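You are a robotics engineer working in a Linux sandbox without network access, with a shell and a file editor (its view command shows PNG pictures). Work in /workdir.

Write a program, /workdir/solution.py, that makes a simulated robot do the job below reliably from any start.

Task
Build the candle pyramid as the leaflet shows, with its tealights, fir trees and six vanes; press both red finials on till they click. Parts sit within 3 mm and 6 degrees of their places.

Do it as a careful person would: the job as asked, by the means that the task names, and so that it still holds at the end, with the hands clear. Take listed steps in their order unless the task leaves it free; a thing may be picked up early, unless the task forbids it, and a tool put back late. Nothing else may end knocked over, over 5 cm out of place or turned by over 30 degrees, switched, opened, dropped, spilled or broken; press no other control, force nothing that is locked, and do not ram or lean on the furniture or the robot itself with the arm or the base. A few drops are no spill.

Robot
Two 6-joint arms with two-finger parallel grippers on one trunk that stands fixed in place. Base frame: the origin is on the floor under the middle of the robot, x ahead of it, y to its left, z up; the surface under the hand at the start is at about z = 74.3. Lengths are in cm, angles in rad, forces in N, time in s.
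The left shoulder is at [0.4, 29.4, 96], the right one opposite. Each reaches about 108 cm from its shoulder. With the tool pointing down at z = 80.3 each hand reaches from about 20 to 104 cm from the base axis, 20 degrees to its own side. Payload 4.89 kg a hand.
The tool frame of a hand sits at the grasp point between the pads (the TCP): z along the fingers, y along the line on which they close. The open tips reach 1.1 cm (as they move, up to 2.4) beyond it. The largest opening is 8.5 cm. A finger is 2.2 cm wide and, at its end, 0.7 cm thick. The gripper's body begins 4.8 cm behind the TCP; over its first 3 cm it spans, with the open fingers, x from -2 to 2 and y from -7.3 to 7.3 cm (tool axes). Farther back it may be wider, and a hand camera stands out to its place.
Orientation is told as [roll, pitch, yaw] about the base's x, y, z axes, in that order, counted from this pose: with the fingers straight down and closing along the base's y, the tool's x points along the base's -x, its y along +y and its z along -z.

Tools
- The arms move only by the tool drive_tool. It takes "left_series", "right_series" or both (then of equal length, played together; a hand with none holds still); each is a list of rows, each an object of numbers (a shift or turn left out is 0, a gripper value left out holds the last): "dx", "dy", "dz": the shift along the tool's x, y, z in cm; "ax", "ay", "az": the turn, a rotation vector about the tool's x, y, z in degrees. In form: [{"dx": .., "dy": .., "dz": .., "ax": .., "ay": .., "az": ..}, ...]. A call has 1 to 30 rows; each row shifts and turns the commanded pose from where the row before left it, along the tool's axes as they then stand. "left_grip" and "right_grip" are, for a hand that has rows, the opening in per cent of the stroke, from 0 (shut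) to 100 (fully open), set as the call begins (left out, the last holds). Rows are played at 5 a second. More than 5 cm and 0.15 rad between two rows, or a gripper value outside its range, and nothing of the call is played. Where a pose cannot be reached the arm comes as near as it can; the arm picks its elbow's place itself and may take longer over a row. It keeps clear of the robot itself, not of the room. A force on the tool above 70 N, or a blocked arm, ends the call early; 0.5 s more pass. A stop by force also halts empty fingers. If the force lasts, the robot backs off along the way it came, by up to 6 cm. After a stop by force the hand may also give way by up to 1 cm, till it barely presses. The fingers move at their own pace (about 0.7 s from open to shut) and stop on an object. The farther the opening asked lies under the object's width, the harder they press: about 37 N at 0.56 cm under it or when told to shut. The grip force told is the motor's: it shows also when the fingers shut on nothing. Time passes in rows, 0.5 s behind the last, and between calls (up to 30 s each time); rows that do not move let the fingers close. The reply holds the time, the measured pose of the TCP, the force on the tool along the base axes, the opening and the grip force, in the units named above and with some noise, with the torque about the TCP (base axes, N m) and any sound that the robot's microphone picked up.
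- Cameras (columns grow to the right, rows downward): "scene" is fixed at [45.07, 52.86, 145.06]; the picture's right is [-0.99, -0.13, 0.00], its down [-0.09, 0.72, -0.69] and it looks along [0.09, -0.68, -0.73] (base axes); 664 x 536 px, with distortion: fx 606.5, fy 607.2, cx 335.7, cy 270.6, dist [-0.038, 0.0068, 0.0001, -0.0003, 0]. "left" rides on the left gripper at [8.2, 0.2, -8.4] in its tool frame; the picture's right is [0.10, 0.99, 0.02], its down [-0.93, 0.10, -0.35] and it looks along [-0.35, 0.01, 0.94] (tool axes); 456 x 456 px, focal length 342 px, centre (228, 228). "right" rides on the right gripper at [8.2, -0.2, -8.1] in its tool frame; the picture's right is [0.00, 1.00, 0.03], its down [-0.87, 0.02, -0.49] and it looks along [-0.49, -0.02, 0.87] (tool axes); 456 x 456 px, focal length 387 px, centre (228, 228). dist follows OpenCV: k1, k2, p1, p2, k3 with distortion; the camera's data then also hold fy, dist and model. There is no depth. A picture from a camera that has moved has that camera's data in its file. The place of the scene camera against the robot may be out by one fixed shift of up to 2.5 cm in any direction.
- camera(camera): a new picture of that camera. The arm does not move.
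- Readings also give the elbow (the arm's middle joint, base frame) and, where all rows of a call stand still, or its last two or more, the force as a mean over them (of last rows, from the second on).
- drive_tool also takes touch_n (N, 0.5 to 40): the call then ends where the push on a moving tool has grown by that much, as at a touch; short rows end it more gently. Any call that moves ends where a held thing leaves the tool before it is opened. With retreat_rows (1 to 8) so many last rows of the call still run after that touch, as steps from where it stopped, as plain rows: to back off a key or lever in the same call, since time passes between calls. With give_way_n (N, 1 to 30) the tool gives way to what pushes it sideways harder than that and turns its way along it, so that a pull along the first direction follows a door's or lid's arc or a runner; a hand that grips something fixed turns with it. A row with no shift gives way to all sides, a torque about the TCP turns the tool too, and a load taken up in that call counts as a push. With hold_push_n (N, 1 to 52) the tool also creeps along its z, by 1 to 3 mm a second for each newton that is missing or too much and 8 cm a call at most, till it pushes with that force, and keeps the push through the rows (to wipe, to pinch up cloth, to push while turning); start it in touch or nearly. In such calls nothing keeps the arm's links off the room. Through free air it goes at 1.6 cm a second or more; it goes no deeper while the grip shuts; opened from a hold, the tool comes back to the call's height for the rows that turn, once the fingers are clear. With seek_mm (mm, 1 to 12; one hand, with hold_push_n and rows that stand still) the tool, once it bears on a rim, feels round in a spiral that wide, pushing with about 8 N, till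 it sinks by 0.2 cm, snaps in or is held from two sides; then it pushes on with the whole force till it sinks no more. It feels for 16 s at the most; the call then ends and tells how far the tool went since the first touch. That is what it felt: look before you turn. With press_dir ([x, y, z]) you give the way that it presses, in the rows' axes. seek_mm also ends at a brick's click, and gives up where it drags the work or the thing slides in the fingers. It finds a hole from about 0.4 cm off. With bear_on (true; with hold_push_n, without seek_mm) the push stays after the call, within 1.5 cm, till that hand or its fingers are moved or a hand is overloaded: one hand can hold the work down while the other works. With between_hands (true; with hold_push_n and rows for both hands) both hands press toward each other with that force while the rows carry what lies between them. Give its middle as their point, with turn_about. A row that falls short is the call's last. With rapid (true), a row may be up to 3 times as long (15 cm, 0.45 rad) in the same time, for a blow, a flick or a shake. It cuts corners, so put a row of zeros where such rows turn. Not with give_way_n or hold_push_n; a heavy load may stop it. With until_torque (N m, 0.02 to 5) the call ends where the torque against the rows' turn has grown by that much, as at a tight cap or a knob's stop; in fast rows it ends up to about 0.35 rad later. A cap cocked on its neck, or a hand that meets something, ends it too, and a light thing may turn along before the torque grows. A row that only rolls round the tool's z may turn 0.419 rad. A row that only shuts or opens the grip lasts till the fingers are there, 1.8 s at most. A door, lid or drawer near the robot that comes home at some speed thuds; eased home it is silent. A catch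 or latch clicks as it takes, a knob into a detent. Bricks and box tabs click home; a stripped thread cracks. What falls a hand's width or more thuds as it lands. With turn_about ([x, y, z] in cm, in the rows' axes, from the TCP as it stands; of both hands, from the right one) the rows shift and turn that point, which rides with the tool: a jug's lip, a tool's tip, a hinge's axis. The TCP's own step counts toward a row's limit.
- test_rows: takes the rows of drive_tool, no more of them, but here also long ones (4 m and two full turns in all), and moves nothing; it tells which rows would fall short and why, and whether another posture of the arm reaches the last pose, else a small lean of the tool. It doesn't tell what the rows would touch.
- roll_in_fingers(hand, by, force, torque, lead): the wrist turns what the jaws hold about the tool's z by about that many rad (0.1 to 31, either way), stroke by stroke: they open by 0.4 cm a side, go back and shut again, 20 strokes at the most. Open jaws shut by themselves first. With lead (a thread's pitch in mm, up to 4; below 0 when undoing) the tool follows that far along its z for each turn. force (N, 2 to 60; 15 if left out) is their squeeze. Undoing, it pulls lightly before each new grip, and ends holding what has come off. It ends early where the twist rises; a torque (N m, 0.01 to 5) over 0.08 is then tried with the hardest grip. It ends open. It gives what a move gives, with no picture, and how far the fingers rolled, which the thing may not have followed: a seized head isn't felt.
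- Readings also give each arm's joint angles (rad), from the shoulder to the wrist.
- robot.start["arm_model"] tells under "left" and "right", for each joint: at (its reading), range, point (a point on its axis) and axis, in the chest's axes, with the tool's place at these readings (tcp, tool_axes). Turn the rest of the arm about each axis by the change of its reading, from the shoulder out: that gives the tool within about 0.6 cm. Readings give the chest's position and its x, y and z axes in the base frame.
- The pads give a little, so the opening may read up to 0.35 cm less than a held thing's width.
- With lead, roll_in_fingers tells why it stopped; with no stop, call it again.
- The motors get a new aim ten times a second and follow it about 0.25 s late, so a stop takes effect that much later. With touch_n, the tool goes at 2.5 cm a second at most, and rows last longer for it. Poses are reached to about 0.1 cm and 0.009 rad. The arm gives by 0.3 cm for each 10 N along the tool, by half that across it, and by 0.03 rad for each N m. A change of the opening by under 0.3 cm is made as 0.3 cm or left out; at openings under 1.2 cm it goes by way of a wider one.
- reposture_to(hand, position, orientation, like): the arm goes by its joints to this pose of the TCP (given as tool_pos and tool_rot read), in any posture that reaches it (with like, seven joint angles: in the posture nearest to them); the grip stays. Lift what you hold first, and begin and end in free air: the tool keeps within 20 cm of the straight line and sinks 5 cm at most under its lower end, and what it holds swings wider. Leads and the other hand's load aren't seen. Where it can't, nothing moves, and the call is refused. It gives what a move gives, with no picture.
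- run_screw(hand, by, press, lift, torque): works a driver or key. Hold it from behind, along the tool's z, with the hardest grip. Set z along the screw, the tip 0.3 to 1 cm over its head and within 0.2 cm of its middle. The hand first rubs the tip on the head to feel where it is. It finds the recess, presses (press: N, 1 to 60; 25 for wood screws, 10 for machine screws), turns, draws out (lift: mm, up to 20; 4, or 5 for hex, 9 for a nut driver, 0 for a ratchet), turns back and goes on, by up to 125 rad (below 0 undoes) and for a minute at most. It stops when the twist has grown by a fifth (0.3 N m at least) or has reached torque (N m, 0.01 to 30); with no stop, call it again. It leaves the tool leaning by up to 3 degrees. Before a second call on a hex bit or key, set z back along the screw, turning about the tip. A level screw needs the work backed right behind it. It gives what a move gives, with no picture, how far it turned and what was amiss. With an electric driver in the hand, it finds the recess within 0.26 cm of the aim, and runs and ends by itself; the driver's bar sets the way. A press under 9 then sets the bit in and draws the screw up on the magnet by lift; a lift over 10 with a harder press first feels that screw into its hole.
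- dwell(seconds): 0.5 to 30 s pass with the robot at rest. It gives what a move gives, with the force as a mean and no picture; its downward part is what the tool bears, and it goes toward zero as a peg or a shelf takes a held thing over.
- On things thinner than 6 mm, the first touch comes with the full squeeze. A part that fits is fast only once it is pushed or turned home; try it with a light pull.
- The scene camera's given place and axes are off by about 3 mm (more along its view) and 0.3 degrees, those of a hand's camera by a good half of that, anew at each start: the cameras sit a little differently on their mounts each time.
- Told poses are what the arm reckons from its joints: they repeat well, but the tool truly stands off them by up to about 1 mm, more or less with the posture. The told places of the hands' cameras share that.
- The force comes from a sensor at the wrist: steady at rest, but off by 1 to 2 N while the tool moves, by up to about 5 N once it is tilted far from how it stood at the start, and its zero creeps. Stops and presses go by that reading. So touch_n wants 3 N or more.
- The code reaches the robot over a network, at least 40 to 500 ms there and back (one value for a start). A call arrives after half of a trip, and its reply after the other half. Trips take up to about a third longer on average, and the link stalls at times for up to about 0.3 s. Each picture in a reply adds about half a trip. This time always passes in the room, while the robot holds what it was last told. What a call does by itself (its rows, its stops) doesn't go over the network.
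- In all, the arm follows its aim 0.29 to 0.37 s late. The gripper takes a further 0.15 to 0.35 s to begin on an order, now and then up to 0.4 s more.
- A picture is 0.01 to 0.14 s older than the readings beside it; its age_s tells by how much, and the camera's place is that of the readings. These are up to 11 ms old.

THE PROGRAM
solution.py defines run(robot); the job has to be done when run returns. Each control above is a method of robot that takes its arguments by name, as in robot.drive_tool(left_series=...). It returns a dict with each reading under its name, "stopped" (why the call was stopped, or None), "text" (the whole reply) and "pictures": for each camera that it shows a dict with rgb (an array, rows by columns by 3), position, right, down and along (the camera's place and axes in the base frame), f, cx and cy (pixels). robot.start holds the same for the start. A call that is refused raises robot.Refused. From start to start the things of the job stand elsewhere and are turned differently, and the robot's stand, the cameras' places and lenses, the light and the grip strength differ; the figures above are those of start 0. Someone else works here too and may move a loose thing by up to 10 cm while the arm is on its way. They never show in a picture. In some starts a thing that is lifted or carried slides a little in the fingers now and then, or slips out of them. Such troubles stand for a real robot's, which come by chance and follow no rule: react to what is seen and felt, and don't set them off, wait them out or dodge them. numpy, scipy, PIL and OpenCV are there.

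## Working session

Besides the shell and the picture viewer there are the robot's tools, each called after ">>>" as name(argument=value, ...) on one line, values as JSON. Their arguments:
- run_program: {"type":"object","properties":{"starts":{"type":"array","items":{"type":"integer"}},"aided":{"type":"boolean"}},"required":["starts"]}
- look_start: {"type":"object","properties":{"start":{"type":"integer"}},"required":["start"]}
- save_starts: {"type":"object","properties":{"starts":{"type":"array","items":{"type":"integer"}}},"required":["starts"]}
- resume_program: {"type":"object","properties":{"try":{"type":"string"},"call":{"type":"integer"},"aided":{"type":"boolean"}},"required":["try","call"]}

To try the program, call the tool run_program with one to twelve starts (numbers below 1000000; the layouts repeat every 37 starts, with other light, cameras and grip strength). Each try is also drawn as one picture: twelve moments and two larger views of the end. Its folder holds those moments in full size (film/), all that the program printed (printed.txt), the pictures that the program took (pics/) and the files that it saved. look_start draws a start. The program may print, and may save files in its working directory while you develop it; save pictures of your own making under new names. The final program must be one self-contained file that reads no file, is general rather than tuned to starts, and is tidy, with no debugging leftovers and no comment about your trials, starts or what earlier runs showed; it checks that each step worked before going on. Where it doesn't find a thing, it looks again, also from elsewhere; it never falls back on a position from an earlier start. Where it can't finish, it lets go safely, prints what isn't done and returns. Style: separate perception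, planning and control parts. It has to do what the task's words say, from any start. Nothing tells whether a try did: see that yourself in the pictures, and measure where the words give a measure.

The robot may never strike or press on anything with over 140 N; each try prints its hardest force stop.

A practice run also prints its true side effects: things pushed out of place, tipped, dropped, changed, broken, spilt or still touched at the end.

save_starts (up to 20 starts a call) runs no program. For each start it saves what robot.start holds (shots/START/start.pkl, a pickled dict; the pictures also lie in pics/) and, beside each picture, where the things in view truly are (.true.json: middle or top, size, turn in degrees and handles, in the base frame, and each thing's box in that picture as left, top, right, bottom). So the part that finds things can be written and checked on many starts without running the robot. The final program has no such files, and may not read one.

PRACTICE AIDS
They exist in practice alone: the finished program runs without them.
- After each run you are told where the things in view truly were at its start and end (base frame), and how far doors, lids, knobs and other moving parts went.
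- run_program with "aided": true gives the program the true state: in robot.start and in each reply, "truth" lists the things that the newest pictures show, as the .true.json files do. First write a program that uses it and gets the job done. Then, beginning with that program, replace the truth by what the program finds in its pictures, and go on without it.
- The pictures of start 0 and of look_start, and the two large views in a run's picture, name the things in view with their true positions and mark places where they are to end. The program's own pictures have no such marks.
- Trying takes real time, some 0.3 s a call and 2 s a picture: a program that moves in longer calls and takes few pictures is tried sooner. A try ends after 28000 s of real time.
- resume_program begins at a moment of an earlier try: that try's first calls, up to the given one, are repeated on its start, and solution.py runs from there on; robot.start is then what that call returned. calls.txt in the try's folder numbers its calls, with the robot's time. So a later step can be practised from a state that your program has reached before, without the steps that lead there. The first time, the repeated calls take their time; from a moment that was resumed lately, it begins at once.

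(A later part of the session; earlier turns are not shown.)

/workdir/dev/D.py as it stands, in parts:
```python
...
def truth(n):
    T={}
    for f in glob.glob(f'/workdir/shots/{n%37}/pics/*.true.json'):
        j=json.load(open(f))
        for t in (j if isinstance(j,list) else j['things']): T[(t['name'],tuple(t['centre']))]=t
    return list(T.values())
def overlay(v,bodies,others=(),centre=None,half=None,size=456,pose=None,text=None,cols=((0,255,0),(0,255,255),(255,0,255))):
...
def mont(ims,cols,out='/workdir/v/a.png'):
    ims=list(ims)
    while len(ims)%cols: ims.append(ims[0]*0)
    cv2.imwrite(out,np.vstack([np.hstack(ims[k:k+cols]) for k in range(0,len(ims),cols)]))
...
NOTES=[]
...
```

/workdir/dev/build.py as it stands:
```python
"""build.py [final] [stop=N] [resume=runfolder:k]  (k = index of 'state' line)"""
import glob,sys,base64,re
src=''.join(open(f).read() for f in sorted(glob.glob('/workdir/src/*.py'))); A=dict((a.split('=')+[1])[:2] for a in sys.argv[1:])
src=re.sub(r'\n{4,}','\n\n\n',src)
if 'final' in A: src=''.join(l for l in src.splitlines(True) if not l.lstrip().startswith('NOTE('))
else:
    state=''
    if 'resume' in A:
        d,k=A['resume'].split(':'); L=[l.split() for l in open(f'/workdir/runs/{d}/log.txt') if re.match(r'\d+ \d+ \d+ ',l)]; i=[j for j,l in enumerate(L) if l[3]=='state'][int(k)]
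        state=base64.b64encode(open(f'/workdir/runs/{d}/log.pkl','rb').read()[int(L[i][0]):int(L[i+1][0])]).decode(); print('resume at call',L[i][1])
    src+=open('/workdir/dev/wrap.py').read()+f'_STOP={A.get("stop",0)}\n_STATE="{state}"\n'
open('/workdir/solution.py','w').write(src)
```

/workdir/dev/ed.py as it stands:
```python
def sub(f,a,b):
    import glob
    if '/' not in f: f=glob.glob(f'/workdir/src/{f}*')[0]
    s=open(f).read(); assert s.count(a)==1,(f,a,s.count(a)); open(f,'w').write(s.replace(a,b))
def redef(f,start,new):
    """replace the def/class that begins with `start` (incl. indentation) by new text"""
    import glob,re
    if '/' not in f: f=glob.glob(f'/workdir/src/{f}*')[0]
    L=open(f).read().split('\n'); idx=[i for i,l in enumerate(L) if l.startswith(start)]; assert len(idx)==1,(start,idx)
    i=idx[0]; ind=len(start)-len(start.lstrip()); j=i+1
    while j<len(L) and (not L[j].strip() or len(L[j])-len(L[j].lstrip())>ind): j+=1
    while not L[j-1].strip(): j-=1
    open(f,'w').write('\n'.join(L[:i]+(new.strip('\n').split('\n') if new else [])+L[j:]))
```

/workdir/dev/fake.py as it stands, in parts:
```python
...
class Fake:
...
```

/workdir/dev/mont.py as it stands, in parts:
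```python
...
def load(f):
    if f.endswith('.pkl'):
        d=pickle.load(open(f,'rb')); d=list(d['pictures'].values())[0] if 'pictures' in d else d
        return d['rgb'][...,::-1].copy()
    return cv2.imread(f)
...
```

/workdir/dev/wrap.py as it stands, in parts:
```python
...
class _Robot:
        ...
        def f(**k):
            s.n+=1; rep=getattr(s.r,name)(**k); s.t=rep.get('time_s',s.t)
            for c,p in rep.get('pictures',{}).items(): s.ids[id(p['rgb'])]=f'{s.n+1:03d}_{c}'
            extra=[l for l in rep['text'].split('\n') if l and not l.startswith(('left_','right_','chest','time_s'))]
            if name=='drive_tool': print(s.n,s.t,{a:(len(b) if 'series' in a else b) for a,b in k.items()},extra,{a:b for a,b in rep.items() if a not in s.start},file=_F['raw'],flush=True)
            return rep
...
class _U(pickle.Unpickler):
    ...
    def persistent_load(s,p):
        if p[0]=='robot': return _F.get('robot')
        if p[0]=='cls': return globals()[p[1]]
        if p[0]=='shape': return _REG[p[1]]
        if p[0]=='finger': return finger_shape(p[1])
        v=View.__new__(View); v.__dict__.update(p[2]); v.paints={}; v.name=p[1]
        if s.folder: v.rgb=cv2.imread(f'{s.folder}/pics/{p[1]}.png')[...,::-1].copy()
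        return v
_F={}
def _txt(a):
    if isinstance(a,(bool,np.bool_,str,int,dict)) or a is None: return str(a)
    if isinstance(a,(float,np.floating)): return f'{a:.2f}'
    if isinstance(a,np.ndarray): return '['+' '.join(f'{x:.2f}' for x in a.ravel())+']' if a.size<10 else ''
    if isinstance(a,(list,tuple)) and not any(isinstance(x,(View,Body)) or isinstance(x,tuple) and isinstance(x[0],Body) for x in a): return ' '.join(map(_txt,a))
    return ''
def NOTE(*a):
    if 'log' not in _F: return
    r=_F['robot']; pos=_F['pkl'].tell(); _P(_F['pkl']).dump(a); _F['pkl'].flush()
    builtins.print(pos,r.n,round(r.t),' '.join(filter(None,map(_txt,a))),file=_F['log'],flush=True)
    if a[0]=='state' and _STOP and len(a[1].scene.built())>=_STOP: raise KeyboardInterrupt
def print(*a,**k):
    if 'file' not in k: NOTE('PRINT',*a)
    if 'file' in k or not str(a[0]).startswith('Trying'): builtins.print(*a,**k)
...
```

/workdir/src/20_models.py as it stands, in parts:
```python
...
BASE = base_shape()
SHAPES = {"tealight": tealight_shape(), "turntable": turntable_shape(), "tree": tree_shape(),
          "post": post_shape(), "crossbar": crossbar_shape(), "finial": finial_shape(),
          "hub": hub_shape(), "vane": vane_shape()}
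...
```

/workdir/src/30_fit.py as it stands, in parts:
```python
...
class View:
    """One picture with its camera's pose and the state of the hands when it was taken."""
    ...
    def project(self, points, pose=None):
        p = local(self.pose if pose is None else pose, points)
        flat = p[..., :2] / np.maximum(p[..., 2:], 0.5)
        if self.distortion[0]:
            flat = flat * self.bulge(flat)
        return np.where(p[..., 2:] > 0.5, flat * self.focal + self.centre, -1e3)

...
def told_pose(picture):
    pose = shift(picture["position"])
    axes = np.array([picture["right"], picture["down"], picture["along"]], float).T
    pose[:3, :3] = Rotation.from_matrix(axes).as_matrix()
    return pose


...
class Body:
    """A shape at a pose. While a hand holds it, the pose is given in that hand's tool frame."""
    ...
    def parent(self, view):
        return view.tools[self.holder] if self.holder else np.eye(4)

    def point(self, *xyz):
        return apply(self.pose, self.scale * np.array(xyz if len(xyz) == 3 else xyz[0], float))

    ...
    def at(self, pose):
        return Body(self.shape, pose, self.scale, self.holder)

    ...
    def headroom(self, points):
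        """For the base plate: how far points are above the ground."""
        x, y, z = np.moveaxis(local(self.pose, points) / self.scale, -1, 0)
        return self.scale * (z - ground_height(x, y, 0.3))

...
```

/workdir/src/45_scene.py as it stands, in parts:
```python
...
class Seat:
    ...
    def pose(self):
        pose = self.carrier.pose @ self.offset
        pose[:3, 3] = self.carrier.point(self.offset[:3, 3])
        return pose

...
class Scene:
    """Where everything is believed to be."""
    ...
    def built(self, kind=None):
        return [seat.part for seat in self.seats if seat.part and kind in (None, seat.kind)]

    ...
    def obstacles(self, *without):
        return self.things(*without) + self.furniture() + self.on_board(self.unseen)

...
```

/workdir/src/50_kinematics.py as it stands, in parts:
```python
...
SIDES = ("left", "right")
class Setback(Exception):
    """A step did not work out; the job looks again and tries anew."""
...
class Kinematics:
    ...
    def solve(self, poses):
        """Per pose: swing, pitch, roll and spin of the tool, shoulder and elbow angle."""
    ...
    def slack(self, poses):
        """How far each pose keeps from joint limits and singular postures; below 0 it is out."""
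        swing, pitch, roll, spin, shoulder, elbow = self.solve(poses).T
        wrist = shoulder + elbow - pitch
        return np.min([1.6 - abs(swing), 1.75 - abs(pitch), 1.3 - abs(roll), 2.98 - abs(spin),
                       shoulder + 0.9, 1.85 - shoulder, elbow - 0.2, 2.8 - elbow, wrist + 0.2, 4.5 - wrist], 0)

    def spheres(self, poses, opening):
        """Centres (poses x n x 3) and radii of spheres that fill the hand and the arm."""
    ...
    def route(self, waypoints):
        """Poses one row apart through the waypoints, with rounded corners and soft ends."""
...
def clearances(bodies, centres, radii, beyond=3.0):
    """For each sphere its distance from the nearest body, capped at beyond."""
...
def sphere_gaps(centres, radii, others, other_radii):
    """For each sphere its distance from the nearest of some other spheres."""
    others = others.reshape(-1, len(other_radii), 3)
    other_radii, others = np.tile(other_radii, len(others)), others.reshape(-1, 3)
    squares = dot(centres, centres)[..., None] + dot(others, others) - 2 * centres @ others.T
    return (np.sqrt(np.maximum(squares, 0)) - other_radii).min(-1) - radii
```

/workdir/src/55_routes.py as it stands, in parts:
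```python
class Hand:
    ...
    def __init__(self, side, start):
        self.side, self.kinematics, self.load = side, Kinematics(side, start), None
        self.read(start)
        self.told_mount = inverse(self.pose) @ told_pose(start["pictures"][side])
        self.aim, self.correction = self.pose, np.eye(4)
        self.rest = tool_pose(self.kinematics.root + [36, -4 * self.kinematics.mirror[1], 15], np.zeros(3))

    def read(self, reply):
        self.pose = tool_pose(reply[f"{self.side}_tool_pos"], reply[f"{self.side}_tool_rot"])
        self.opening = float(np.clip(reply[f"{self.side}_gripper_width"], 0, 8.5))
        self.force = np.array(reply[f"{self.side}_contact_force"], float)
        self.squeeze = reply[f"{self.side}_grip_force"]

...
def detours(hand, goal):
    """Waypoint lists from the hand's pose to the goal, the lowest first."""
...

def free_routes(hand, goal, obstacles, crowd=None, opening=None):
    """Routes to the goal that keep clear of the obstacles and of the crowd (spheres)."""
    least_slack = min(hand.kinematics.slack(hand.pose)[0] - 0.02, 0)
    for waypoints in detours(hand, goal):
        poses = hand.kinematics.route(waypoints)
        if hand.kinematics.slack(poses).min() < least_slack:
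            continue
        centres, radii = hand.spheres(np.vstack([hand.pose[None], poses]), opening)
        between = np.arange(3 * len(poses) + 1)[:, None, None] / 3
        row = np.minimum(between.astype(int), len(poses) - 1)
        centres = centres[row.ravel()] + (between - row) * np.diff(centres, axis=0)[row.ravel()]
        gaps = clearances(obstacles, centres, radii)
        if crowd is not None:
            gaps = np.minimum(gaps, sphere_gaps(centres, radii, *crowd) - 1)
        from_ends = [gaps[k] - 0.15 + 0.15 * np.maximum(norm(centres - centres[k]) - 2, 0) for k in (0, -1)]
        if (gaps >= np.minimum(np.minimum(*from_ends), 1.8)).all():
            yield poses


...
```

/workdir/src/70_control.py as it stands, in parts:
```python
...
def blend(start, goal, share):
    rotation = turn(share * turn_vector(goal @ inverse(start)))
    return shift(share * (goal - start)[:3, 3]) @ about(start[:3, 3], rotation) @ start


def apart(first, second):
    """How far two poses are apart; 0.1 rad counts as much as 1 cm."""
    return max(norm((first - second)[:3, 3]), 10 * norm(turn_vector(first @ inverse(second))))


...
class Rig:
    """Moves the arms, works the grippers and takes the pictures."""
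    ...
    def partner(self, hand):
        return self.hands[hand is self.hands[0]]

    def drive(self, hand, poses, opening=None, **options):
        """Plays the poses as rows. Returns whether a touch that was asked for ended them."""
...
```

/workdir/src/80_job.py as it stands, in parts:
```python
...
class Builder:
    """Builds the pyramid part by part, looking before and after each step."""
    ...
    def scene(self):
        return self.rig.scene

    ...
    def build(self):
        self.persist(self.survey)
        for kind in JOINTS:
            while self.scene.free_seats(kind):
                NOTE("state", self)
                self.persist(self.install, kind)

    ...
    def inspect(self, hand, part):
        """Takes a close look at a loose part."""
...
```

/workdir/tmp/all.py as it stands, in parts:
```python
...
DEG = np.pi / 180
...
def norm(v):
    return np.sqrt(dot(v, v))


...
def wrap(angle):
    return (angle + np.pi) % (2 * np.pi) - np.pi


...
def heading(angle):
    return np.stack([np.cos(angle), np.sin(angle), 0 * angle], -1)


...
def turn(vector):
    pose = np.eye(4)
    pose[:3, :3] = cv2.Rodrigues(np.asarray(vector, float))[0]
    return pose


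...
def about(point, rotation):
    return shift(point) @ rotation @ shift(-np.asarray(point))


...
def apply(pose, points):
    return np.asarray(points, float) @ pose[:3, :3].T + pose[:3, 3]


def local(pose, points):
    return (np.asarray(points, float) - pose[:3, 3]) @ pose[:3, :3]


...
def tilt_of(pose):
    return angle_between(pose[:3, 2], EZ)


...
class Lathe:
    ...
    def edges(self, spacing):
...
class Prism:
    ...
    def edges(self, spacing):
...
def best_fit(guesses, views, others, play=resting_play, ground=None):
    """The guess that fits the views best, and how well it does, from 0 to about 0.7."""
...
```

```bash
cd /workdir && cat > dev/dry2.py <<'E'
"""dry run of the job with perception stubbed: dry2.py starts..."""
import D,sys,time,pickle,traceback
from D import *
from fake import Fake
class F(Fake):
    def drive_tool(s,**k):
        r=Fake.drive_tool(s,**k)
        for d in SIDES:
            if d+'_grip' in k and s.width is not None and s.w[d]<s.width: s.w[d]=r[d+'_gripper_width']=s.width
            r[d+'_grip_force']=20
        return r
D.is_gone=lambda *a:False
D.best_fit=lambda g,*a,**k:(g[0],.5)
D.fit_together=lambda b,*a:[(x,.5) for x in b]
D.spin_of=lambda *a:0.
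_c=Builder.close_on
def co(s,hand,tool,grasp,*a):
    s.rig.robot.width=grasp.width
    try: _c(s,hand,tool,grasp,*a)
    finally: s.rig.robot.width=None
Builder.close_on=co
_p=Rig.press
def pr(s,*a,**k): s.clicks+=1; return _p(s,*a,**k)
Rig.press=pr
def go(n):
    r=F(D,pickle.load(open(f'/workdir/shots/{n%37}/start.pkl','rb'))); r.width=None; B=Builder(r); P,s=pickle.load(open(f'/workdir/tmp/cal{n}.pkl','rb'))[:2]
    def survey():
        B.rig.scene=Scene(Body(BASE,P,s)); B.scene.loose=[Body(SHAPES[k],p,s) for k,p in pickle.load(open(f'/workdir/tmp/found{n}.pkl','rb'))]
        for h in B.rig.hands: h.pose=h.aim=r.P[h.side]=h.rest
    def collect(views,area): B.scene.loose+=B._lost; B._lost=[]
    _s=B.search
    def search(): B._lost=list(B.scene.lost); _s()
    B.survey=survey; B.collect=collect; B.search=search; t=time.time(); NOTES.clear(); msgs=[]; D.print=lambda m:msgs.append(f'[{len(B.scene.built())}]'+m[14:])
    try: B.build()
    except Setback as e: msgs.append('STOP '+str(e))
    print(n,'built',len(B.scene.built()),'sim',round(r.t),'cpu',round(time.time()-t),'turns',sum(a[0]=='turning' for a in NOTES),{m:msgs.count(m) for m in msgs},flush=True)
    return B
if __name__=='__main__':
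    for n in map(int,sys.argv[1:]): go(n)
E
cd dev; export OMP_NUM_THREADS=1; (timeout 550 python dry2.py 0 2 2>&1 | tail -8) & (sleep 1; timeout 550 python dry2.py 1 3 2>&1 | tail -8); wait
```

```text
                                                        ~~~~~~~~~~~^^^^^^^^^^^^^^^^^^^^^^^^^
  File "/workdir/tmp/all.py", line 65, in turn_vector
    return Rotation.from_matrix(pose[..., :3, :3]).as_rotvec()
           ~~~~~~~~~~~~~~~~~~~~^^^^^^^^^^^^^^^^^^^
  File "scipy/spatial/transform/_rotation.pyx", line 1143, in scipy.spatial.transform._rotation.Rotation.from_matrix
ValueError: Non-positive determinant (left-handed or null coordinate frame) in rotation matrix 0: [[ 1.377e+09 -2.347e+10 -1.585e+07]
 [-2.348e+10  4.002e+11  2.702e+08]
 [-1.589e+07  2.709e+08  1.829e+05]].
0 built 10 sim 459 cpu 158 turns 1 {'[6]no free way for the left arm.': 2, '[9]no free way for the right arm.': 2, '[10]no free way for the left arm.': 7, 'STOP no free way for the left arm': 1}
2 built 7 sim 265 cpu 207 turns 0 {'[6]no free way for the left arm.': 1, '[7]no free way for the right arm.': 7, 'STOP no free way for the right arm': 1}
```

```bash
cd /workdir/dev && python - <<'E'
from ed import *
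redef('10','def inverse','''
def inverse(pose):
    return np.linalg.inv(pose)
''')
E
cat >> dry2.py <<'E'
E
cat > dbg_route.py <<'E'
import dry2,D,inspect
from dry2 import *
_g=Rig.go; cnt=[0]
def g(s,hand,goal,opening=None):
    try: return _g(s,hand,goal,opening)
    except Setback as e:
        p=s.partner(hand); ob=s.scene.obstacles()
        print([f.function for f in inspect.stack()[1:4]],len(s.scene.built()),hand.side,'load',bool(hand.load),bool(p.load),'alone',next(free_routes(hand,goal,ob),None) is not None,'empty',next(free_routes(hand,goal,[]),None) is not None)
        for P,h in ((hand.pose,hand),(goal,hand),(p.pose,p)): print('   ',P[:3,3].round(),(h.kinematics.solve(P)[0]/DEG).round(),h.kinematics.slack(P).round(2))
        print('    gaps',sphere_gaps(*hand.spheres(goal),*p.spheres()).min().round(1),sphere_gaps(*hand.spheres(),*p.spheres()).min().round(1))
        cnt[0]+=1
        if cnt[0]>=3: raise KeyboardInterrupt
        raise
Rig.go=g
for n in map(int,sys.argv[1:]):
    cnt[0]=0
    try: dry2.go(n)
    except KeyboardInterrupt: pass
E
export OMP_NUM_THREADS=1; (timeout 550 python dbg_route.py 0 2>&1 | tail -15) & (sleep 1; timeout 550 python dbg_route.py 2 2>&1 | tail -15); wait
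```

```text
['put_in', 'install', 'persist'] 6 left load True False alone True empty True
    [47.  6. 83.] [-28. -35.   0.   0.  26. 136.] [0.43]
    [ 56. -20.  83.] [-52.  -2.  35.  87.  54.  64.] [0.69]
    [ 42. -38. 111.] [ 15.   0.   0. -15. -21. 112.] [0.53]
    gaps 2.6 34.1
['put_in', 'install', 'persist'] 6 left load True False alone True empty True
    [47.  6. 83.] [-28. -35.   0.   0.  26. 136.] [0.43]
    [ 56. -20.  83.] [-51.  17.  31. 121.  64.  39.] [0.47]
    [ 42. -38. 111.] [ 15.   0.   0. -15. -21. 112.] [0.53]
    gaps 3.3 34.1
['park', 'go', 'g'] 7 left load False False alone True empty True
    [ 53. -15.  85.] [-43. -34.   8.  11.  38. 102.] [0.85]
    [ 42.  38. 111.] [ 15.   0.  -0. -15. -21. 112.] [0.53]
    [55.  1. 89.] [-34.  12.  14. 127.  35.  81.] [0.77]
    gaps 21.9 1.8
['put_in', 'install', 'persist'] 6 left load True False alone True empty True
    [57. 12. 82.] [-18. -35.  -0.  -0.  30. 129.] [0.55]
    [ 57. -14.  83.] [-48.  -0.  35.  90.  51.  71.] [0.69]
    [ 42. -38. 111.] [ 15.  -0.  -0. -15. -21. 112.] [0.53]
    gaps 7.1 36.6
['park', 'go', 'g'] 7 right load False False alone True empty True
    [54. -4. 88.] [-44.   1.  52. 131.  35. 100.] [0.39]
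    [ 42. -38. 111.] [ 15.   0.  -0. -15. -21. 112.] [0.53]
    [ 65. -10.  84.] [ -24.   24.  -26. -135.   60.   44.] [0.57]
    gaps 34.0 3.0
['look', 'look_round', 'inspect'] 7 left load False False alone True empty True
    [ 65. -10.  84.] [ -24.   24.  -26. -135.   60.   44.] [0.57]
    [47. -1. 89.] [ -28.   21.  -13. -126.   29.   89.] [0.79]
    [54. -4. 88.] [-44.   1.  52. 131.  35. 100.] [0.39]
    gaps -4.4 3.0
```

```bash
cd /workdir/dev && python - <<'E'
from D import *
L=pickle.load(open('lay.pkl','rb')); ys=sorted((round(v[0][1,3]),k) for k,v in L.items()); print(ys[:3],ys[-4:])
ims=[]
for _,n in ys[-3:]+ys[:1]:
    s=pickle.load(open(f'/workdir/shots/{n}/start.pkl','rb')); p=s['pictures']['scene']; v=View(p,told_pose(p),'scene'); im=p['rgb'][...,::-1].copy()
    for y in (-60,-80,-100,-120):
        for x in range(-20,100,10):
            q=v.project(np.array([x,y,0.])).astype(int); cv2.circle(im,tuple(map(int,q)),3,(0,255,0),-1)
    ims.append(cv2.resize(im,(400,322))); print(n,p['position'])
mont(ims,2)
print(np.array([[*pickle.load(open(f'/workdir/shots/{n}/start.pkl','rb'))['right_tool_pos'],*pickle.load(open(f'/workdir/shots/{n}/start.pkl','rb'))['left_tool_pos']] for n in L]).T[[1,4]].round())
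E
```

```text
[(-21, 30), (-18, 28), (-17, 0)] [(8, 35), (9, 21), (9, 23), (15, 24)]
21 [-13.76 131.47 192.54]
23 [  81.36 -106.99  168.88]
24 [-24.77 107.9  200.69]
30 [ 18.61 -91.48 146.62]
[[-42. -23. -39. -22. -23. -17. -19. -34. -24. -35. -19. -22. -13. -20. -41. -34. -20. -32. -30. -42. -17. -22. -12.  -1. -17. -24. -18. -45. -31. -34. -23. -22. -21.
  -13. -27.]
 [  5.  19.  13.  25.  31.  30.  39.  20.  34.  20.  27.  37.  40.  26.  17.  19.  29.  30.  22.  18.  26.  26.  24.  46.  36.  22.  31.   4.  26.   6.  31.  30.  24.
   30.  15.]]
```

View /workdir/v/a.png

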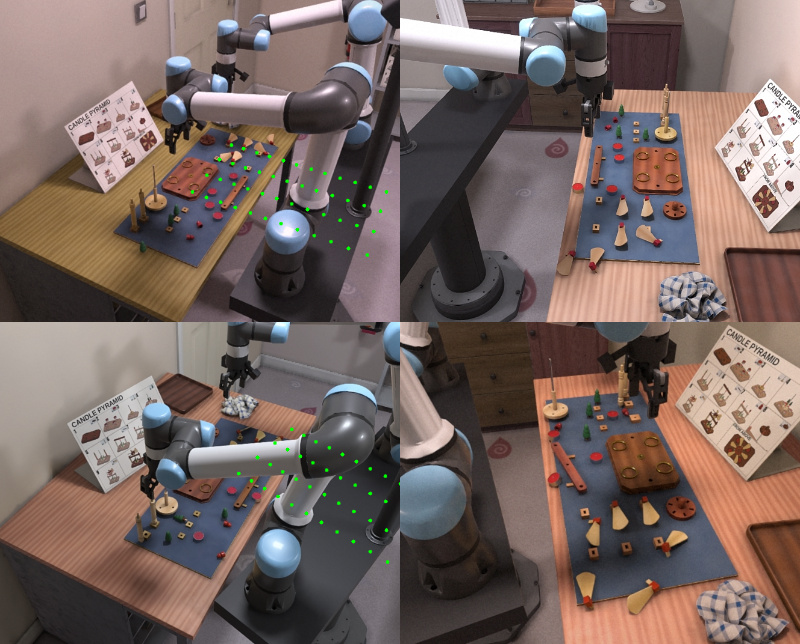

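```bash
cd /workdir/dev && python - <<'E'
from ed import *
sub('55','[36, -4 * self.kinematics.mirror[1], 15], np.zeros(3))','[33, 10 * self.kinematics.mirror[1], 15], np.zeros(3))')
redef('70','    def go(','''
    def travel(self, hand, goal, opening=None):
        """Goes through free air to the goal if there is a way, and says whether there was."""
        obstacles, crowd = self.scene.obstacles(), self.partner(hand).spheres()
        poses = next(free_routes(hand, goal, obstacles, crowd, max(hand.opening, opening or 0)), None)
        if poses is not None:
            self.drive(hand, poses, opening)
            hand.aim = blend(hand.aim, hand.pose, 0.25)
        return poses is not None

    def go(self, hand, goal, opening=None):
        """Travels to the goal: if need be by way of the rest pose, or after the other arm has made way."""
        partner = self.partner(hand)
        if self.travel(hand, goal, opening):
            return
        for each in [hand] if partner.load else [partner, hand, partner]:
            if apart(each.pose, each.rest) > 1 and self.travel(each, each.rest) and self.travel(hand, goal, opening):
                return
        raise Setback(f"no free way for the {hand.side} arm")
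''')
redef('55','def free_routes','''
def free_routes(hand, goal, obstacles, crowd, opening):
    """Routes to the goal that keep clear of the obstacles and of the crowd (spheres).

    Near its ends a route may be as close to things as the ends are.
    """
    def gaps_at(centres):
        return np.minimum(clearances(obstacles, centres, radii), sphere_gaps(centres, radii, *crowd) - 1)

    least_slack = min(hand.kinematics.slack(hand.pose)[0] - 0.02, 0)
    ends, radii = hand.spheres([hand.pose, goal], opening)
    end_gaps = gaps_at(ends)
    for waypoints in detours(hand, goal) if end_gaps[1].min() > -1 or opening > 6 else ():
        poses = hand.kinematics.route(waypoints)
        if hand.kinematics.slack(poses).min() < least_slack:
            continue
        rows = hand.spheres(np.vstack([hand.pose[None], poses]), opening)[0]
        for centres in (rows[1::3], rows, (rows[:-1] + 2 * rows[1:]) / 3, (2 * rows[:-1] + rows[1:]) / 3):
            allowed = [gaps - 0.15 + 0.15 * np.maximum(norm(centres - end) - 2, 0) for end, gaps in zip(ends, end_gaps)]
            if (gaps_at(centres) < np.minimum(np.minimum(*allowed), 1.8)).any():
                break
        else:
            yield poses
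''')
sub('55',''' if end_gaps[1].min() > -1 or opening > 6 else ():''',''' if sphere_gaps(ends[1], radii, *crowd)[radii > 3].min() > 2 else ():''')
E
export OMP_NUM_THREADS=1; (timeout 570 python dbg_route.py 0 1 3 2>&1 | tail -15) & (sleep 1; timeout 570 python dbg_route.py 2 4 5 2>&1 | tail -15); wait
```

```text
    if min(self.refit(self.watch(hand, mating), hand.load, mating.target)) < 0.15:
                      ~~~~~~~~~~^^^^^^^^^^^^^^
  File "/workdir/tmp/all.py", line 2252, in watch
    return views + rig.look_round(rig.partner(hand), mating.points(hand), elevation, screens, views, count)
                   ~~~~~~~~~~~~~~^^^^^^^^^^^^^^^^^^^^^^^^^^^^^^^^^^^^^^^^^^^^^^^^^^^^^^^^^^^^^^^^^^^^^^^^^^
  File "/workdir/tmp/all.py", line 1993, in look_round
    views.append(self.look(hand, target, 20, penalty, sees))
                 ~~~~~~~~~^^^^^^^^^^^^^^^^^^^^^^^^^^^^^^^^^
  File "/workdir/tmp/all.py", line 1973, in look
    self.go(hand, pose)
    ~~~~~~~^^^^^^^^^^^^
  File "/workdir/dev/dbg_route.py", line 8, in g
    print([f.function for f in inspect.stack()[1:4]],len(s.scene.built()),hand.side,'load',bool(hand.load),bool(p.load),'alone',next(free_routes(hand,goal,ob),None) is not None,'empty',next(free_routes(hand,goal,[]),None) is not None)
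                                                                                                                                     ~~~~~~~~~~~^^^^^^^^^^^^^^
TypeError: free_routes() missing 2 required positional arguments: 'crowd' and 'opening'
    if min(self.refit(self.watch(hand, mating), hand.load, mating.target)) < 0.15:
                      ~~~~~~~~~~^^^^^^^^^^^^^^
  File "/workdir/tmp/all.py", line 2252, in watch
    return views + rig.look_round(rig.partner(hand), mating.points(hand), elevation, screens, views, count)
                   ~~~~~~~~~~~~~~^^^^^^^^^^^^^^^^^^^^^^^^^^^^^^^^^^^^^^^^^^^^^^^^^^^^^^^^^^^^^^^^^^^^^^^^^^
  File "/workdir/tmp/all.py", line 1993, in look_round
    views.append(self.look(hand, target, 20, penalty, sees))
                 ~~~~~~~~~^^^^^^^^^^^^^^^^^^^^^^^^^^^^^^^^^
  File "/workdir/tmp/all.py", line 1973, in look
    self.go(hand, pose)
    ~~~~~~~^^^^^^^^^^^^
  File "/workdir/dev/dbg_route.py", line 8, in g
    print([f.function for f in inspect.stack()[1:4]],len(s.scene.built()),hand.side,'load',bool(hand.load),bool(p.load),'alone',next(free_routes(hand,goal,ob),None) is not None,'empty',next(free_routes(hand,goal,[]),None) is not None)
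                                                                                                                                     ~~~~~~~~~~~^^^^^^^^^^^^^^
TypeError: free_routes() missing 2 required positional arguments: 'crowd' and 'opening'
```

```bash
cd /workdir/dev && sed -i 's/next(free_routes(hand,goal,ob),None)/next(free_routes(hand,goal,ob,(np.zeros((1,1,3)),np.ones(1)),hand.opening),None)/; s/next(free_routes(hand,goal,\[\]),None)/next(free_routes(hand,goal,[],(np.zeros((1,1,3)),np.ones(1)),hand.opening),None)/' dbg_route.py && export OMP_NUM_THREADS=1 && (nohup python dbg_route.py 0 1 2 3 > ../tmp/r1.txt 2>&1 &) ; cd /workdir; python dev/build.py stop=8
```

```text
(no output)
```

>>> run_program(starts=[0])

```text
start 0: the program ran to its end; ended at 331 s after 171 calls; force stops 0; side effects: py light2 is still touched; picture: runs/009_start0/film.png
truly, at the start (base frame, cm): red tealight middle [46.3, -0.4, 76.0], turned 83.0 degrees; red tealight middle [45.8, -12.3, 76.0], turned -39.0 degrees; red tealight middle [32.9, -15.3, 75.8], turned -91.0 degrees; red tealight middle [43.6, -20.0, 76.0], turned -131.0 degrees; turntable with spindle middle [65.3, 2.6, 85.5], turned -99.0 degrees; green fir tree middle [54.0, -1.9, 78.3], turned -176.0 degrees; green fir tree middle [47.4, 5.4, 78.3], turned -21.0 degrees; green fir tree middle [62.7, 13.1, 78.3], turned -169.0 degrees; turned post middle [66.7, 11.3, 83.2], turned -129.0 degrees; turned post middle [67.6, 17.1, 83.2], turned -99.0 degrees; brown crossbar middle [38.4, -12.5, 76.6], turned 90.0 degrees; slotted vane hub middle [59.5, -38.1, 77.2], turned -99.0 degrees; wooden vane middle [32.8, -32.7, 75.4], turned -46.0 degrees; wooden vane middle [39.9, -56.3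, 75.9], turned 168.0 degrees; wooden vane middle [34.7, -46.8, 76.6], turned 83.0 degrees; wooden vane middle [42.1, -36.4, 76.1], turned -74.0 degrees
truly, at the end (base frame, cm): red tealight middle [46.4, -0.4, 76.0], turned 82.0 degrees; red tealight middle [45.8, -12.3, 76.0], turned -39.0 degrees; red tealight middle [61.9, -24.3, 79.5], turned -24.0 degrees; red tealight middle [43.7, -20.1, 76.0], turned -131.0 degrees; turntable with spindle middle [65.3, 2.6, 85.5], turned -99.0 degrees; green fir tree middle [54.0, -1.9, 78.3], turned -176.0 degrees; green fir tree middle [47.4, 5.4, 78.3], turned -21.0 degrees; green fir tree middle [62.7, 13.1, 78.3], turned -169.0 degrees; turned post middle [66.7, 11.3, 83.2], turned -129.0 degrees; turned post middle [67.6, 17.1, 83.2], turned -99.0 degrees; brown crossbar middle [38.4, -12.5, 76.6], turned 90.0 degrees; slotted vane hub middle [59.5, -38.1, 77.2], turned -99.0 degrees; wooden vane middle [39.9, -56.3, 75.9], turned 168.0 degrees; wooden vane middle [50.7, -35.4, 76.5], turned 39.0 degrees; red finial middle [46.5, 16.0, 76.1], turned -116.0 degrees; red finial middle [42.2, 6.0, 76.1], turned -82.0 degrees
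Stopped: the tealight does not go in.
```

```bash
cd /workdir && cat tmp/r1.txt | cut -c1-200; grep -v ' there ' runs/009_start0/log.txt | cut -c1-190 | head -64; grep there runs/009_start0/log.txt | head -12; sed -n '22,27p' runs/009_start0/raw.txt | cut -c1-420
```

```text
['look', 'look_round', 'watch'] 1 left load False True alone True empty True
    [ 39.  52. 111.] [ 40.   0.  -0. -40. -24. 114.] [0.48]
    [ 51. -27.  81.] [ -61.  -19.   55. -122.   62.   67.] [0.34]
    [ 62. -24.  82.] [ -4.  -0.   0.  14.  27. 108.] [0.92]
    gaps 4.2 35.5
['look', 'look_round', 'inspect'] 7 right load False False alone True empty True
    [60.  0. 87.] [-27.  30.   0.  90.  50.  55.] [0.76]
    [52. -9. 86.] [ -3. -25. -43.  65.  25. 135.] [0.45]
    [ 54. -22.  85.] [-54.  -1.  35.  89.  53.  63.] [0.67]
    gaps -6.2 5.1
['look', 'look_round', 'inspect'] 7 right load False False alone True empty True
    [60.  0. 87.] [-27.  30.   0.  90.  50.  55.] [0.76]
    [50. -7. 87.] [-14. -36. -23.  49.  22. 136.] [0.42]
    [ 54. -22.  85.] [-54.  -1.  35.  89.  53.  63.] [0.67]
    gaps -6.8 5.1
['look', 'look_round', 'watch'] 7 right load False True alone True empty True
    [ 39. -52. 111.] [ 40.   0.  -0. -40. -24. 114.] [0.48]
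    [59.  3. 84.] [-47. -19.  61. -52.  50.  93.] [0.23]
    [71. -5. 82.] [ -19.   26.  -24. -140.   65.   35.] [0.41]
    gaps 5.0 33.9
['look', 'look_round', 'watch'] 7 right load False True alone True empty True
    [ 39. -52. 111.] [ 40.   0.  -0. -40. -24. 114.] [0.48]
    [62. -1. 85.] [-42. -16.  56. 151.  46.  95.] [0.33]
    [71. -5. 82.] [ -19.   26.  -24. -140.   65.   35.] [0.41]
    gaps 4.0 33.9
1 built 20 sim 1275 cpu 85 turns 19 {"[17]the vane can't be put in the way it is held.": 2, "[18]the vane can't be put in the way it is held.": 2}
['look', 'look_round', 'watch'] 6 right load False True alone True empty True
    [ 39. -52. 111.] [ 40.  -0.   0. -40. -24. 114.] [0.48]
    [62. -6. 90.] [-29.  36.  22. 133.  52.  50.] [0.66]
    [ 57. -14.  83.] [-48.  -0.  35.  90.  51.  71.] [0.69]
    gaps 4.6 16.8
['look', 'look_round', 'watch'] 6 right load False True alone True empty True
    [ 39. -52. 111.] [ 40.  -0.   0. -40. -24. 114.] [0.48]
    [62. -6. 90.] [-29.  36.  22. 133.  52.  50.] [0.66]
    [ 57. -14.  83.] [-48.  -0.  35.  90.  51.  71.] [0.69]
    gaps 4.6 16.8
['look', 'look_round', 'watch'] 13 left load False True alone True empty True
    [ 55. -17.  92.] [-37. -80. -11.  -2.  52. 105.] [0.36]
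    [ 51.  -5. 100.] [-25. -79. -25. -62.  35. 126.] [0.31]
    [ 59. -12. 101.] [-17.  -0.   0. -10.  17.  91.] [1.2]
    gaps 4.6 2.3
['look', 'look_round', 'watch'] 6 right load False True alone True empty True
    [ 39. -52. 111.] [ 40.  -0.  -0. -40. -24. 114.] [0.48]
    [53.  2. 86.] [-51. -23.  67. -47.  48. 103.] [0.12]
    [70. -6. 84.] [-37.  -8.  34.  76.  52.  69.] [0.7]
    gaps 5.2 23.0
['look', 'look_round', 'watch'] 6 right load False True alone True empty True
    [ 39. -52. 111.] [ 40.  -0.  -0. -40. -24. 114.] [0.48]
    [52.  0. 86.] [-48. -44.  53.  23.  46. 112.] [0.38]
    [70. -6. 84.] [-37.  -8.  34.  76.  52.  69.] [0.7]
    gaps 5.9 23.0
['look', 'look_round', 'watch'] 8 right load False True alone True empty True
    [ 39. -52. 111.] [ 40.   0.  -0. -40. -24. 114.] [0.48]
    [64. 10. 85.] [-46. -10.  52. 147.  52.  74.] [0.4]
    [70.  6. 93.] [-19.   0.   0.   0.  36.  74.] [1.08]
    gaps 4.3 31.5
0 33 54 calibrated 0.50
12353 33 54 crossbar [0.57 0.03 0.03 0.02]
12546 33 54 hub [0.54 0.08 0.05 0.02]
12734 33 54 turntable [0.53 0.07 0.05 0.05]
12928 33 54 post [0.35 0.31 0.10 0.08 0.05]
13125 33 54 tealight [0.48 0.37 0.34 0.23 0.06 0.06 0.06]
13342 33 54 tree [0.38 0.36 0.35 0.03 0.02 0.01]
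13547 33 54 finial [0.56 0.51 0.17 0.15 0.14]
13746 33 54 vane [0.63 0.54 0.52 0.52 0.51 0.40 0.05 0.04 0.03]
13975 33 54 collected {}
32633 33 54 state
41809 37 76 inspected tealight 0.46 1.17 0.70
49205 37 76 pickup tealight right 1.43 3.76 0.70 [43.68 -20.08 78.23]
50007 39 80 checked
57451 42 85 gripped False 3.76 3.65 3.60 [-0.70 0.40 -0.20]
57685 44 88 PRINT Trying again: the grip missed.
57740 48 96 inspected tealight 0.47 0.18 0.99
65136 48 96 pickup tealight right 2.12 3.76 0.99 [45.83 -12.29 78.18]
66288 50 100 checked
73732 53 105 gripped False 3.76 3.69 3.70 [0.00 0.60 1.20]
73966 55 108 PRINT Trying again: the grip missed.
74021 59 118 inspected tealight 0.48 0.66 0.73
81415 59 118 pickup tealight left 2.26 3.76 0.73 [46.33 -0.41 78.24]
82210 62 128 checked
89653 65 134 gripped False 3.76 3.69 3.60 [-0.10 -0.10 0.60]
89887 67 137 PRINT Trying again: the grip missed.
89942 72 149 inspected tealight 0.46 0.74 0.55
97338 72 149 pickup tealight right 2.35 3.76 0.55 [43.67 -20.11 78.24]
98140 74 154 checked
105584 77 159 gripped False 3.76 3.65 3.20 [-0.60 0.60 0.00]
105818 79 162 PRINT Trying again: the grip missed.
105873 83 171 inspected tealight 0.51 0.49 0.54
113269 83 171 pickup tealight right 2.78 3.76 0.54 [46.36 -0.42 78.20]
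114242 85 177 checked
121686 88 183 gripped False 3.76 3.69 4.30 [-0.40 0.40 0.70]
121920 90 186 PRINT Trying again: the grip missed.
121975 94 194 inspected tealight 0.42 0.16 0.43
129371 94 194 pickup tealight right 2.78 3.76 0.43 [43.73 -20.13 78.20]
130350 96 198 checked
137794 99 203 gripped False 3.76 3.65 2.90 [-0.90 0.50 -0.20]
138028 101 206 PRINT Trying again: the grip missed.
138083 105 215 inspected tealight 0.50 0.81 1.08
145477 105 215 pickup tealight left 3.15 3.76 1.08 [46.34 -0.40 78.23]
146622 107 223 checked
154065 110 228 gripped False 3.76 3.65 3.10 [0.10 -0.20 0.30]
154299 112 231 PRINT Trying again: the grip missed.
154354 117 245 inspected tealight 0.25 0.25 15.22
161748 117 245 pickup tealight left 3.29 3.76 15.22 [32.43 -15.21 77.87]
162726 119 250 checked
170169 122 256 gripped False 3.76 3.88 11.10 [0.30 0.10 0.00]
170403 124 258 refit tealight 0.43 [-0.13 -0.09 0.21] [-9.33 2.38 0.05]
177039 131 271 refit tealight 0.39 [0.00 -0.06 -0.04] [-5.09 0.91 0.92] base 0.47 [0.01 -0.03 -0.02] [-0.00 0.04 -0.07]
185868 137 282 refit tealight 0.43 [0.00 0.01 -0.02] [2.02 1.07 0.58] base 0.48 [-0.00 -0.02 -0.02] [-0.01 -0.04 0.01]
194697 138 283 miss [-0.03 0.00 0.01]
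194878 139 285 felt True 0.86 0.67 [0.00 0.70 2.10]
195110 140 286 felt True 0.86 0.67 [0.40 0.40 2.10]
195342 147 297 refit tealight 0.46 [-0.00 -0.01 -0.00] [0.27 -0.07 1.24] base 0.49 [0.02 0.00 0.01] [-0.01 0.02 0.03]
204171 148 298 miss [-0.05 -0.05 -0.03]
204352 149 300 felt True 0.90 0.65 [0.20 0.60 1.80]
204584 150 302 felt True 0.90 0.64 [0.30 0.30 1.70]
204816 157 311 refit tealight 0.40 [-0.00 -0.01 0.02] [-0.46 0.09 0.02] base 0.47 [-0.00 0.01 0.02] [0.03 0.04 -0.00]
213645 158 313 miss [-0.02 0.01 0.05]
213826 159 315 felt True 0.82 0.69 [0.30 0.60 2.50]
214058 160 316 felt True 0.82 0.69 [0.40 0.30 2.20]
49476 39 80 there crossbar 0.47 0.97 0.67
49653 39 80 there tealight 1.34 0.84 0.40
49830 39 80 there tealight 2.43 0.94 0.62
65407 50 100 there crossbar 0.42 0.97 0.59
65584 50 100 there tealight 1.58 0.83 0.53
65761 50 100 there tealight 2.45 0.96 0.54
65938 50 100 there tealight 1.69 0.98 0.68
66115 50 100 there tree 0.40 0.97 0.60
81685 62 128 there tealight 2.44 0.92 0.44
81862 62 128 there tree 0.54 0.98 0.34
82035 62 128 there finial 0.85 0.95 0.52
97609 74 154 there crossbar 0.47 0.97 0.70
38 79.8 {'right_series': 9, 'right_grip': 55.95948471693617} ["right joints allow a turn about the tool's z of: [2.967, -2.967]"] {"right joints allow a turn about the tool's z of": [2.967, -2.967]}
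40 82.4 {'right_series': 8, 'touch_n': 4} ["right joints allow a turn about the tool's z of: [2.967, -2.967]"] {"right joints allow a turn about the tool's z of": [2.967, -2.967]}
41 84.0 {'right_series': 4, 'touch_n': 4} ["right joints allow a turn about the tool's z of: [2.967, -2.967]"] {"right joints allow a turn about the tool's z of": [2.967, -2.967]}
42 85.4 {'right_series': 1, 'right_grip': 41.84183765811263} ["right joints allow a turn about the tool's z of: [2.967, -2.967]"] {'left_mean force': [0.17, 0.07, 0.29], 'right_mean force': [-0.76, 0.3, -0.28], "right joints allow a turn about the tool's z of": [2.967, -2.967]}
43 86.8 {'right_series': 1, 'right_grip': 55.95948471693617} ["right joints allow a turn about the tool's z of: [2.967, -2.967]"] {'left_mean force': [0.16, 0.08, 0.3], 'right_mean force': [-0.79, 0.31, -0.28], "right joints allow a turn about the tool's z of": [2.967, -2.967]}
44 88.4 {'right_series': 4} ["right joints allow a turn about the tool's z of: [2.967, -2.967]"] {"right joints allow a turn about the tool's z of": [2.967, -2.967]}
```

```bash
cd /workdir/dev && cat >> D.py <<'E'
_W={}
def entry(folder,pos):
    """load a NOTE entry of a run"""
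    if not _W:
        src=open('/workdir/dev/wrap.py').read(); exec(src[:src.index('def _txt')],globals()); _W[1]=1
    folder=glob.glob(f'/workdir/runs/{folder}')[0]; f=open(folder+'/log.pkl','rb'); f.seek(pos); u=_U(f); u.folder=folder; return u.load()
def lines(folder,tag):
    import re
    return [(int(l.split()[0]),l.rstrip()) for l in open(glob.glob(f'/workdir/runs/{folder}')[0]+'/log.txt') if re.match(r'\d+ \d+ \d+ '+tag,l)]
def tiles(e,half=4,size=300,raw=False,focus=None):
    if e[0]=='refit': V,B,O=e[2],[f for f,_ in e[4]],e[5]
    elif e[0]=='inspected': V,B,O=e[5],[e[7]],e[8]
    elif e[0]=='shown': V,B,O=e[3],[e[5]],[]
    elif e[0]=='checked': return [overlay(e[2],[] if raw else e[3].loose,size=size)]
    elif e[0]=='collected': return [overlay(v,[] if raw else e[3].loose,size=size) for v in e[2]]
    c=B[0].middle if focus is None else B[0].point(focus)
    return [overlay(v,[] if raw else B,O,apply(B[0].parent(v),c),half,size,text=v.name) for v in V]
E
cat > show.py <<'E'
"""show.py folder pos[,pos..] [half] [size] [cols] [raw] [focus x,y,z]"""
from D import *
a=sys.argv[1:]+[None]*6
T=[t for p in a[1].split(',') for t in tiles(entry(a[0],int(p)),float(a[2] or 4),int(a[3] or 300),a[5]=='1',a[6] and np.array(a[6].split(','),float))]
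mont(T,int(a[4] or min(len(T),3)))
E
python show.py 009_start0 154354,170403,185868 4 300
```

```text
[ WARN:0@0.245] global loadsave.cpp:275 findDecoder imread_('/workdir/runs/009_start0/pics/116_left.png'): can't open/read file: check file path/integrity
Traceback (most recent call last):
  File "/workdir/dev/show.py", line 4, in <module>
    T=[t for p in a[1].split(',') for t in tiles(entry(a[0],int(p)),float(a[2] or 4),int(a[3] or 300),a[5]=='1',a[6] and np.array(a[6].split(','),float))]
                                                 ~~~~~^^^^^^^^^^^^^
  File "/workdir/dev/D.py", line 70, in entry
    folder=glob.glob(f'/workdir/runs/{folder}')[0]; f=open(folder+'/log.pkl','rb'); f.seek(pos); u=_U(f); u.folder=folder; return u.load()
                                                                                                                                  ~~~~~~^^
  File "<string>", line 34, in persistent_load
TypeError: 'NoneType' object is not subscriptable
```

View /workdir/v/a.png

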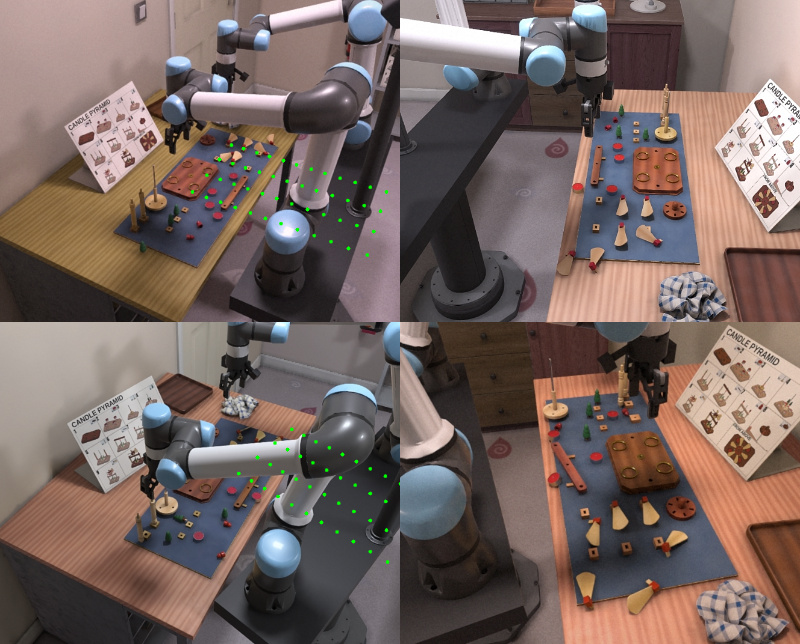

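```bash
cd /workdir && ls runs/009_start0/pics | tr '\n' ' '; grep camera runs/009_start0/calls.txt | cut -d' ' -f1 | tr '\n' ' '
```

```text
000_left.json 000_left.png 000_right.json 000_right.png 000_scene.json 000_scene.png 006_left.json 006_left.png 008_left.json 008_left.png 011_left.json 011_left.png 013_left.json 013_left.png 016_left.json 016_left.png 018_left.json 018_left.png 021_left.json 021_left.png 025_right.json 025_right.png 027_right.json 027_right.png 030_right.json 030_right.png 032_right.json 032_right.png 035_right.json 035_right.png 037_right.json 037_right.png 040_right.json 040_right.png 044_right.json 044_right.png 046_right.json 046_right.png 049_right.json 049_right.png 058_right.json 058_right.png 060_right.json 060_right.png 063_right.json 063_right.png 072_left.json 072_left.png 074_left.json 074_left.png 078_left.json 078_left.png 087_right.json 087_right.png 091_right.json 091_right.png 093_right.json 093_right.png 102_right.json 102_right.png 104_right.json 104_right.png 107_right.json 107_right.png 115_right.json 115_right.png 117_right.json 117_right.png 119_right.json 119_right.png 128_left.json 128_left.png 130_left.json 130_left.png 133_left.json 133_left.png 142_left.json 142_left.png 144_left.json 144_left.png 146_left.json 146_left.png 152_left.json 152_left.png 155_left.json 155_left.png 158_right.json 158_right.png 160_right.json 160_right.png 162_left.json 162_left.png 164_right.json 164_right.png 167_right.json 167_right.png 173_left.json 173_left.png 175_right.json 175_right.png 178_right.json 178_right.png 184_left.json 184_left.png 186_right.json 186_right.png 188_right.json 188_right.png 195_left.json 195_left.png 197_right.json 197_right.png 199_right.json 199_right.png 5 7 9 11 13 15 17 20 22 24 26 28 30 32 35 37 39 46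 48 50 57 59 62 69 72 74 81 83 85 92 94 96 103 105 107 115 117 119 124 127 129 131 133 135 137 143 145 147 153 155 157 163 165 167 
```

```bash
cd /workdir/dev && python - <<'E'
from ed import *
sub('/workdir/dev/wrap.py',"v.rgb=cv2.imread(f'{s.folder}/pics/{p[1]}.png')[...,::-1].copy()","v.rgb=cv2.imread(_picfile(s.folder,p[1]))[...,::-1].copy()")
E
cat >> D.py <<'E'
@lru_cache(None)
def _picmap(folder):
    calls=[l.split() for l in open(folder+'/calls.txt')]; n=int(open(folder+'/log.txt').read().strip().split('\n')[-1].split()[1]); off=len(calls)-n
    cams=[int(c[0])-off for c in calls if c[3]=='camera' and int(c[0])>off]
    fs=sorted(glob.glob(folder+'/pics/*.png'),key=lambda f:int(os.path.basename(f).split('_')[0])); return dict(zip(cams,fs[-len(cams):]))
def _picfile(folder,name): return _picmap(folder)[int(name.split('_')[0])-1]
E
python show.py 009_start0 154354,170403,185868 4 300
```

```text
(no output)
```

View /workdir/v/a.png

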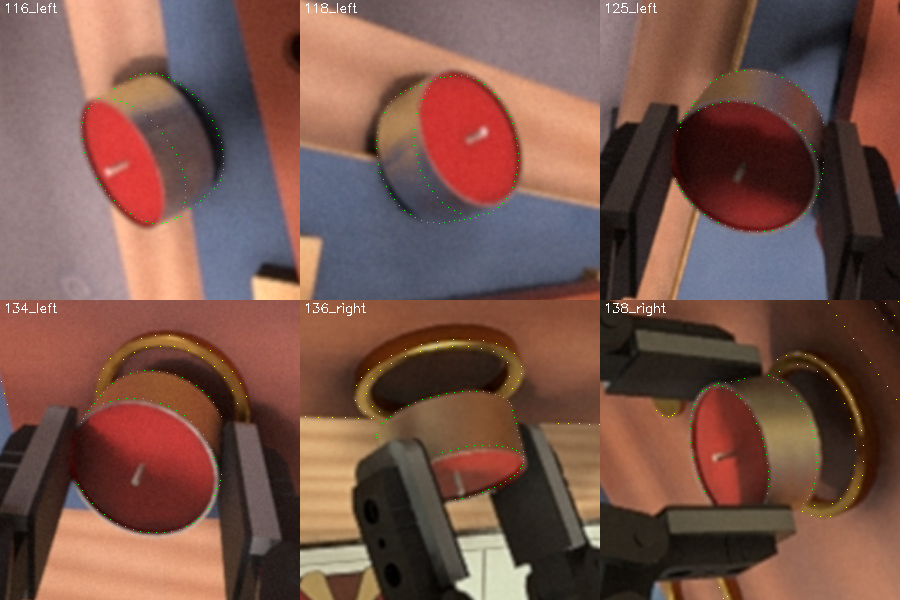

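```bash
cd /workdir/dev && cat > /tmp/t.py <<'E'
from D import *
e=entry('009_start0',154354); V,part,O=e[5],e[6],e[8]; base=O[0]
print([ (t['name'],t.get('tilt')) for t in truth(0) if 'teal' in t['name']], tilt_of(part.pose)/DEG, local(base.pose,part.middle))
for g in (None,base):
  for a in (0.25,0.45):
    for k in range(4):
        b=part.at(about(part.point(0,0,1.5),turn(a*heading(k*np.pi/2)))@part.pose); f,r=best_fit([b],V,O,ground=g); print(g is not None,a,k,round(r,2),round(tilt_of(f.pose)/DEG),f.middle,base.headroom(f.point(f.shape.edges[:,:3])).min().round(2))
E
PYTHONPATH=. python /tmp/t.py; cat ../tmp/r1.txt | grep built
```

```text
1 built 20 sim 1275 cpu 85 turns 19 {"[17]the vane can't be put in the way it is held.": 2, "[18]the vane can't be put in the way it is held.": 2}Traceback (most recent call last):
  File "/tmp/t.py", line 1, in <module>
    from D import *
  File "/workdir/dev/D.py", line 5, in <module>
    exec(compile(_src,'/workdir/tmp/all.py','exec'))
    ~~~~^^^^^^^^^^^^^^^^^^^^^^^^^^^^^^^^^^^^^^^^^^^^
  File "/workdir/tmp/all.py", line 10, in <module>
    import cv2
ModuleNotFoundError: No module named 'cv2'
```

```bash
cd /workdir/dev && cp /tmp/t.py t.py && python t.py
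```

```text
[('red tealight', 0), ('red tealight', 0), ('red tealight', 26), ('red tealight', 0)] 15.72379133775622 [  1.85 -25.03  -1.53]
False 0.25 0 0.23 15 [ 33.   -15.24  75.74] -0.1
False 0.25 1 0.17 2 [ 32.84 -15.4   75.67] -0.25
False 0.25 2 0.24 19 [ 32.95 -15.27  75.77] 0.09
False 0.25 3 0.24 15 [ 33.   -15.26  75.77] 0.07
False 0.45 0 0.19 23 [ 32.97 -15.17  75.61] -0.54
False 0.45 1 0.18 3 [ 32.84 -15.4   75.64] -0.26
False 0.45 2 0.19 21 [ 32.92 -15.33  75.69] -0.11
False 0.45 3 0.23 33 [ 33.02 -15.27  75.73] -0.18
True 0.25 0 0.24 16 [ 33.   -15.26  75.77] 0.04
True 0.25 1 0.17 3 [ 32.92 -15.34  75.82] -0.1
True 0.25 2 0.26 20 [ 32.94 -15.27  75.78] 0.09
True 0.25 3 0.24 15 [ 33.   -15.26  75.78] 0.08
True 0.45 0 0.21 20 [ 32.98 -15.26  75.74] -0.14
True 0.45 1 0.21 14 [ 32.96 -15.31  75.74] -0.04
True 0.45 2 0.25 24 [ 32.93 -15.29  75.76] 0.05
True 0.45 3 0.33 29 [ 32.93 -15.28  75.83] -0.0
```

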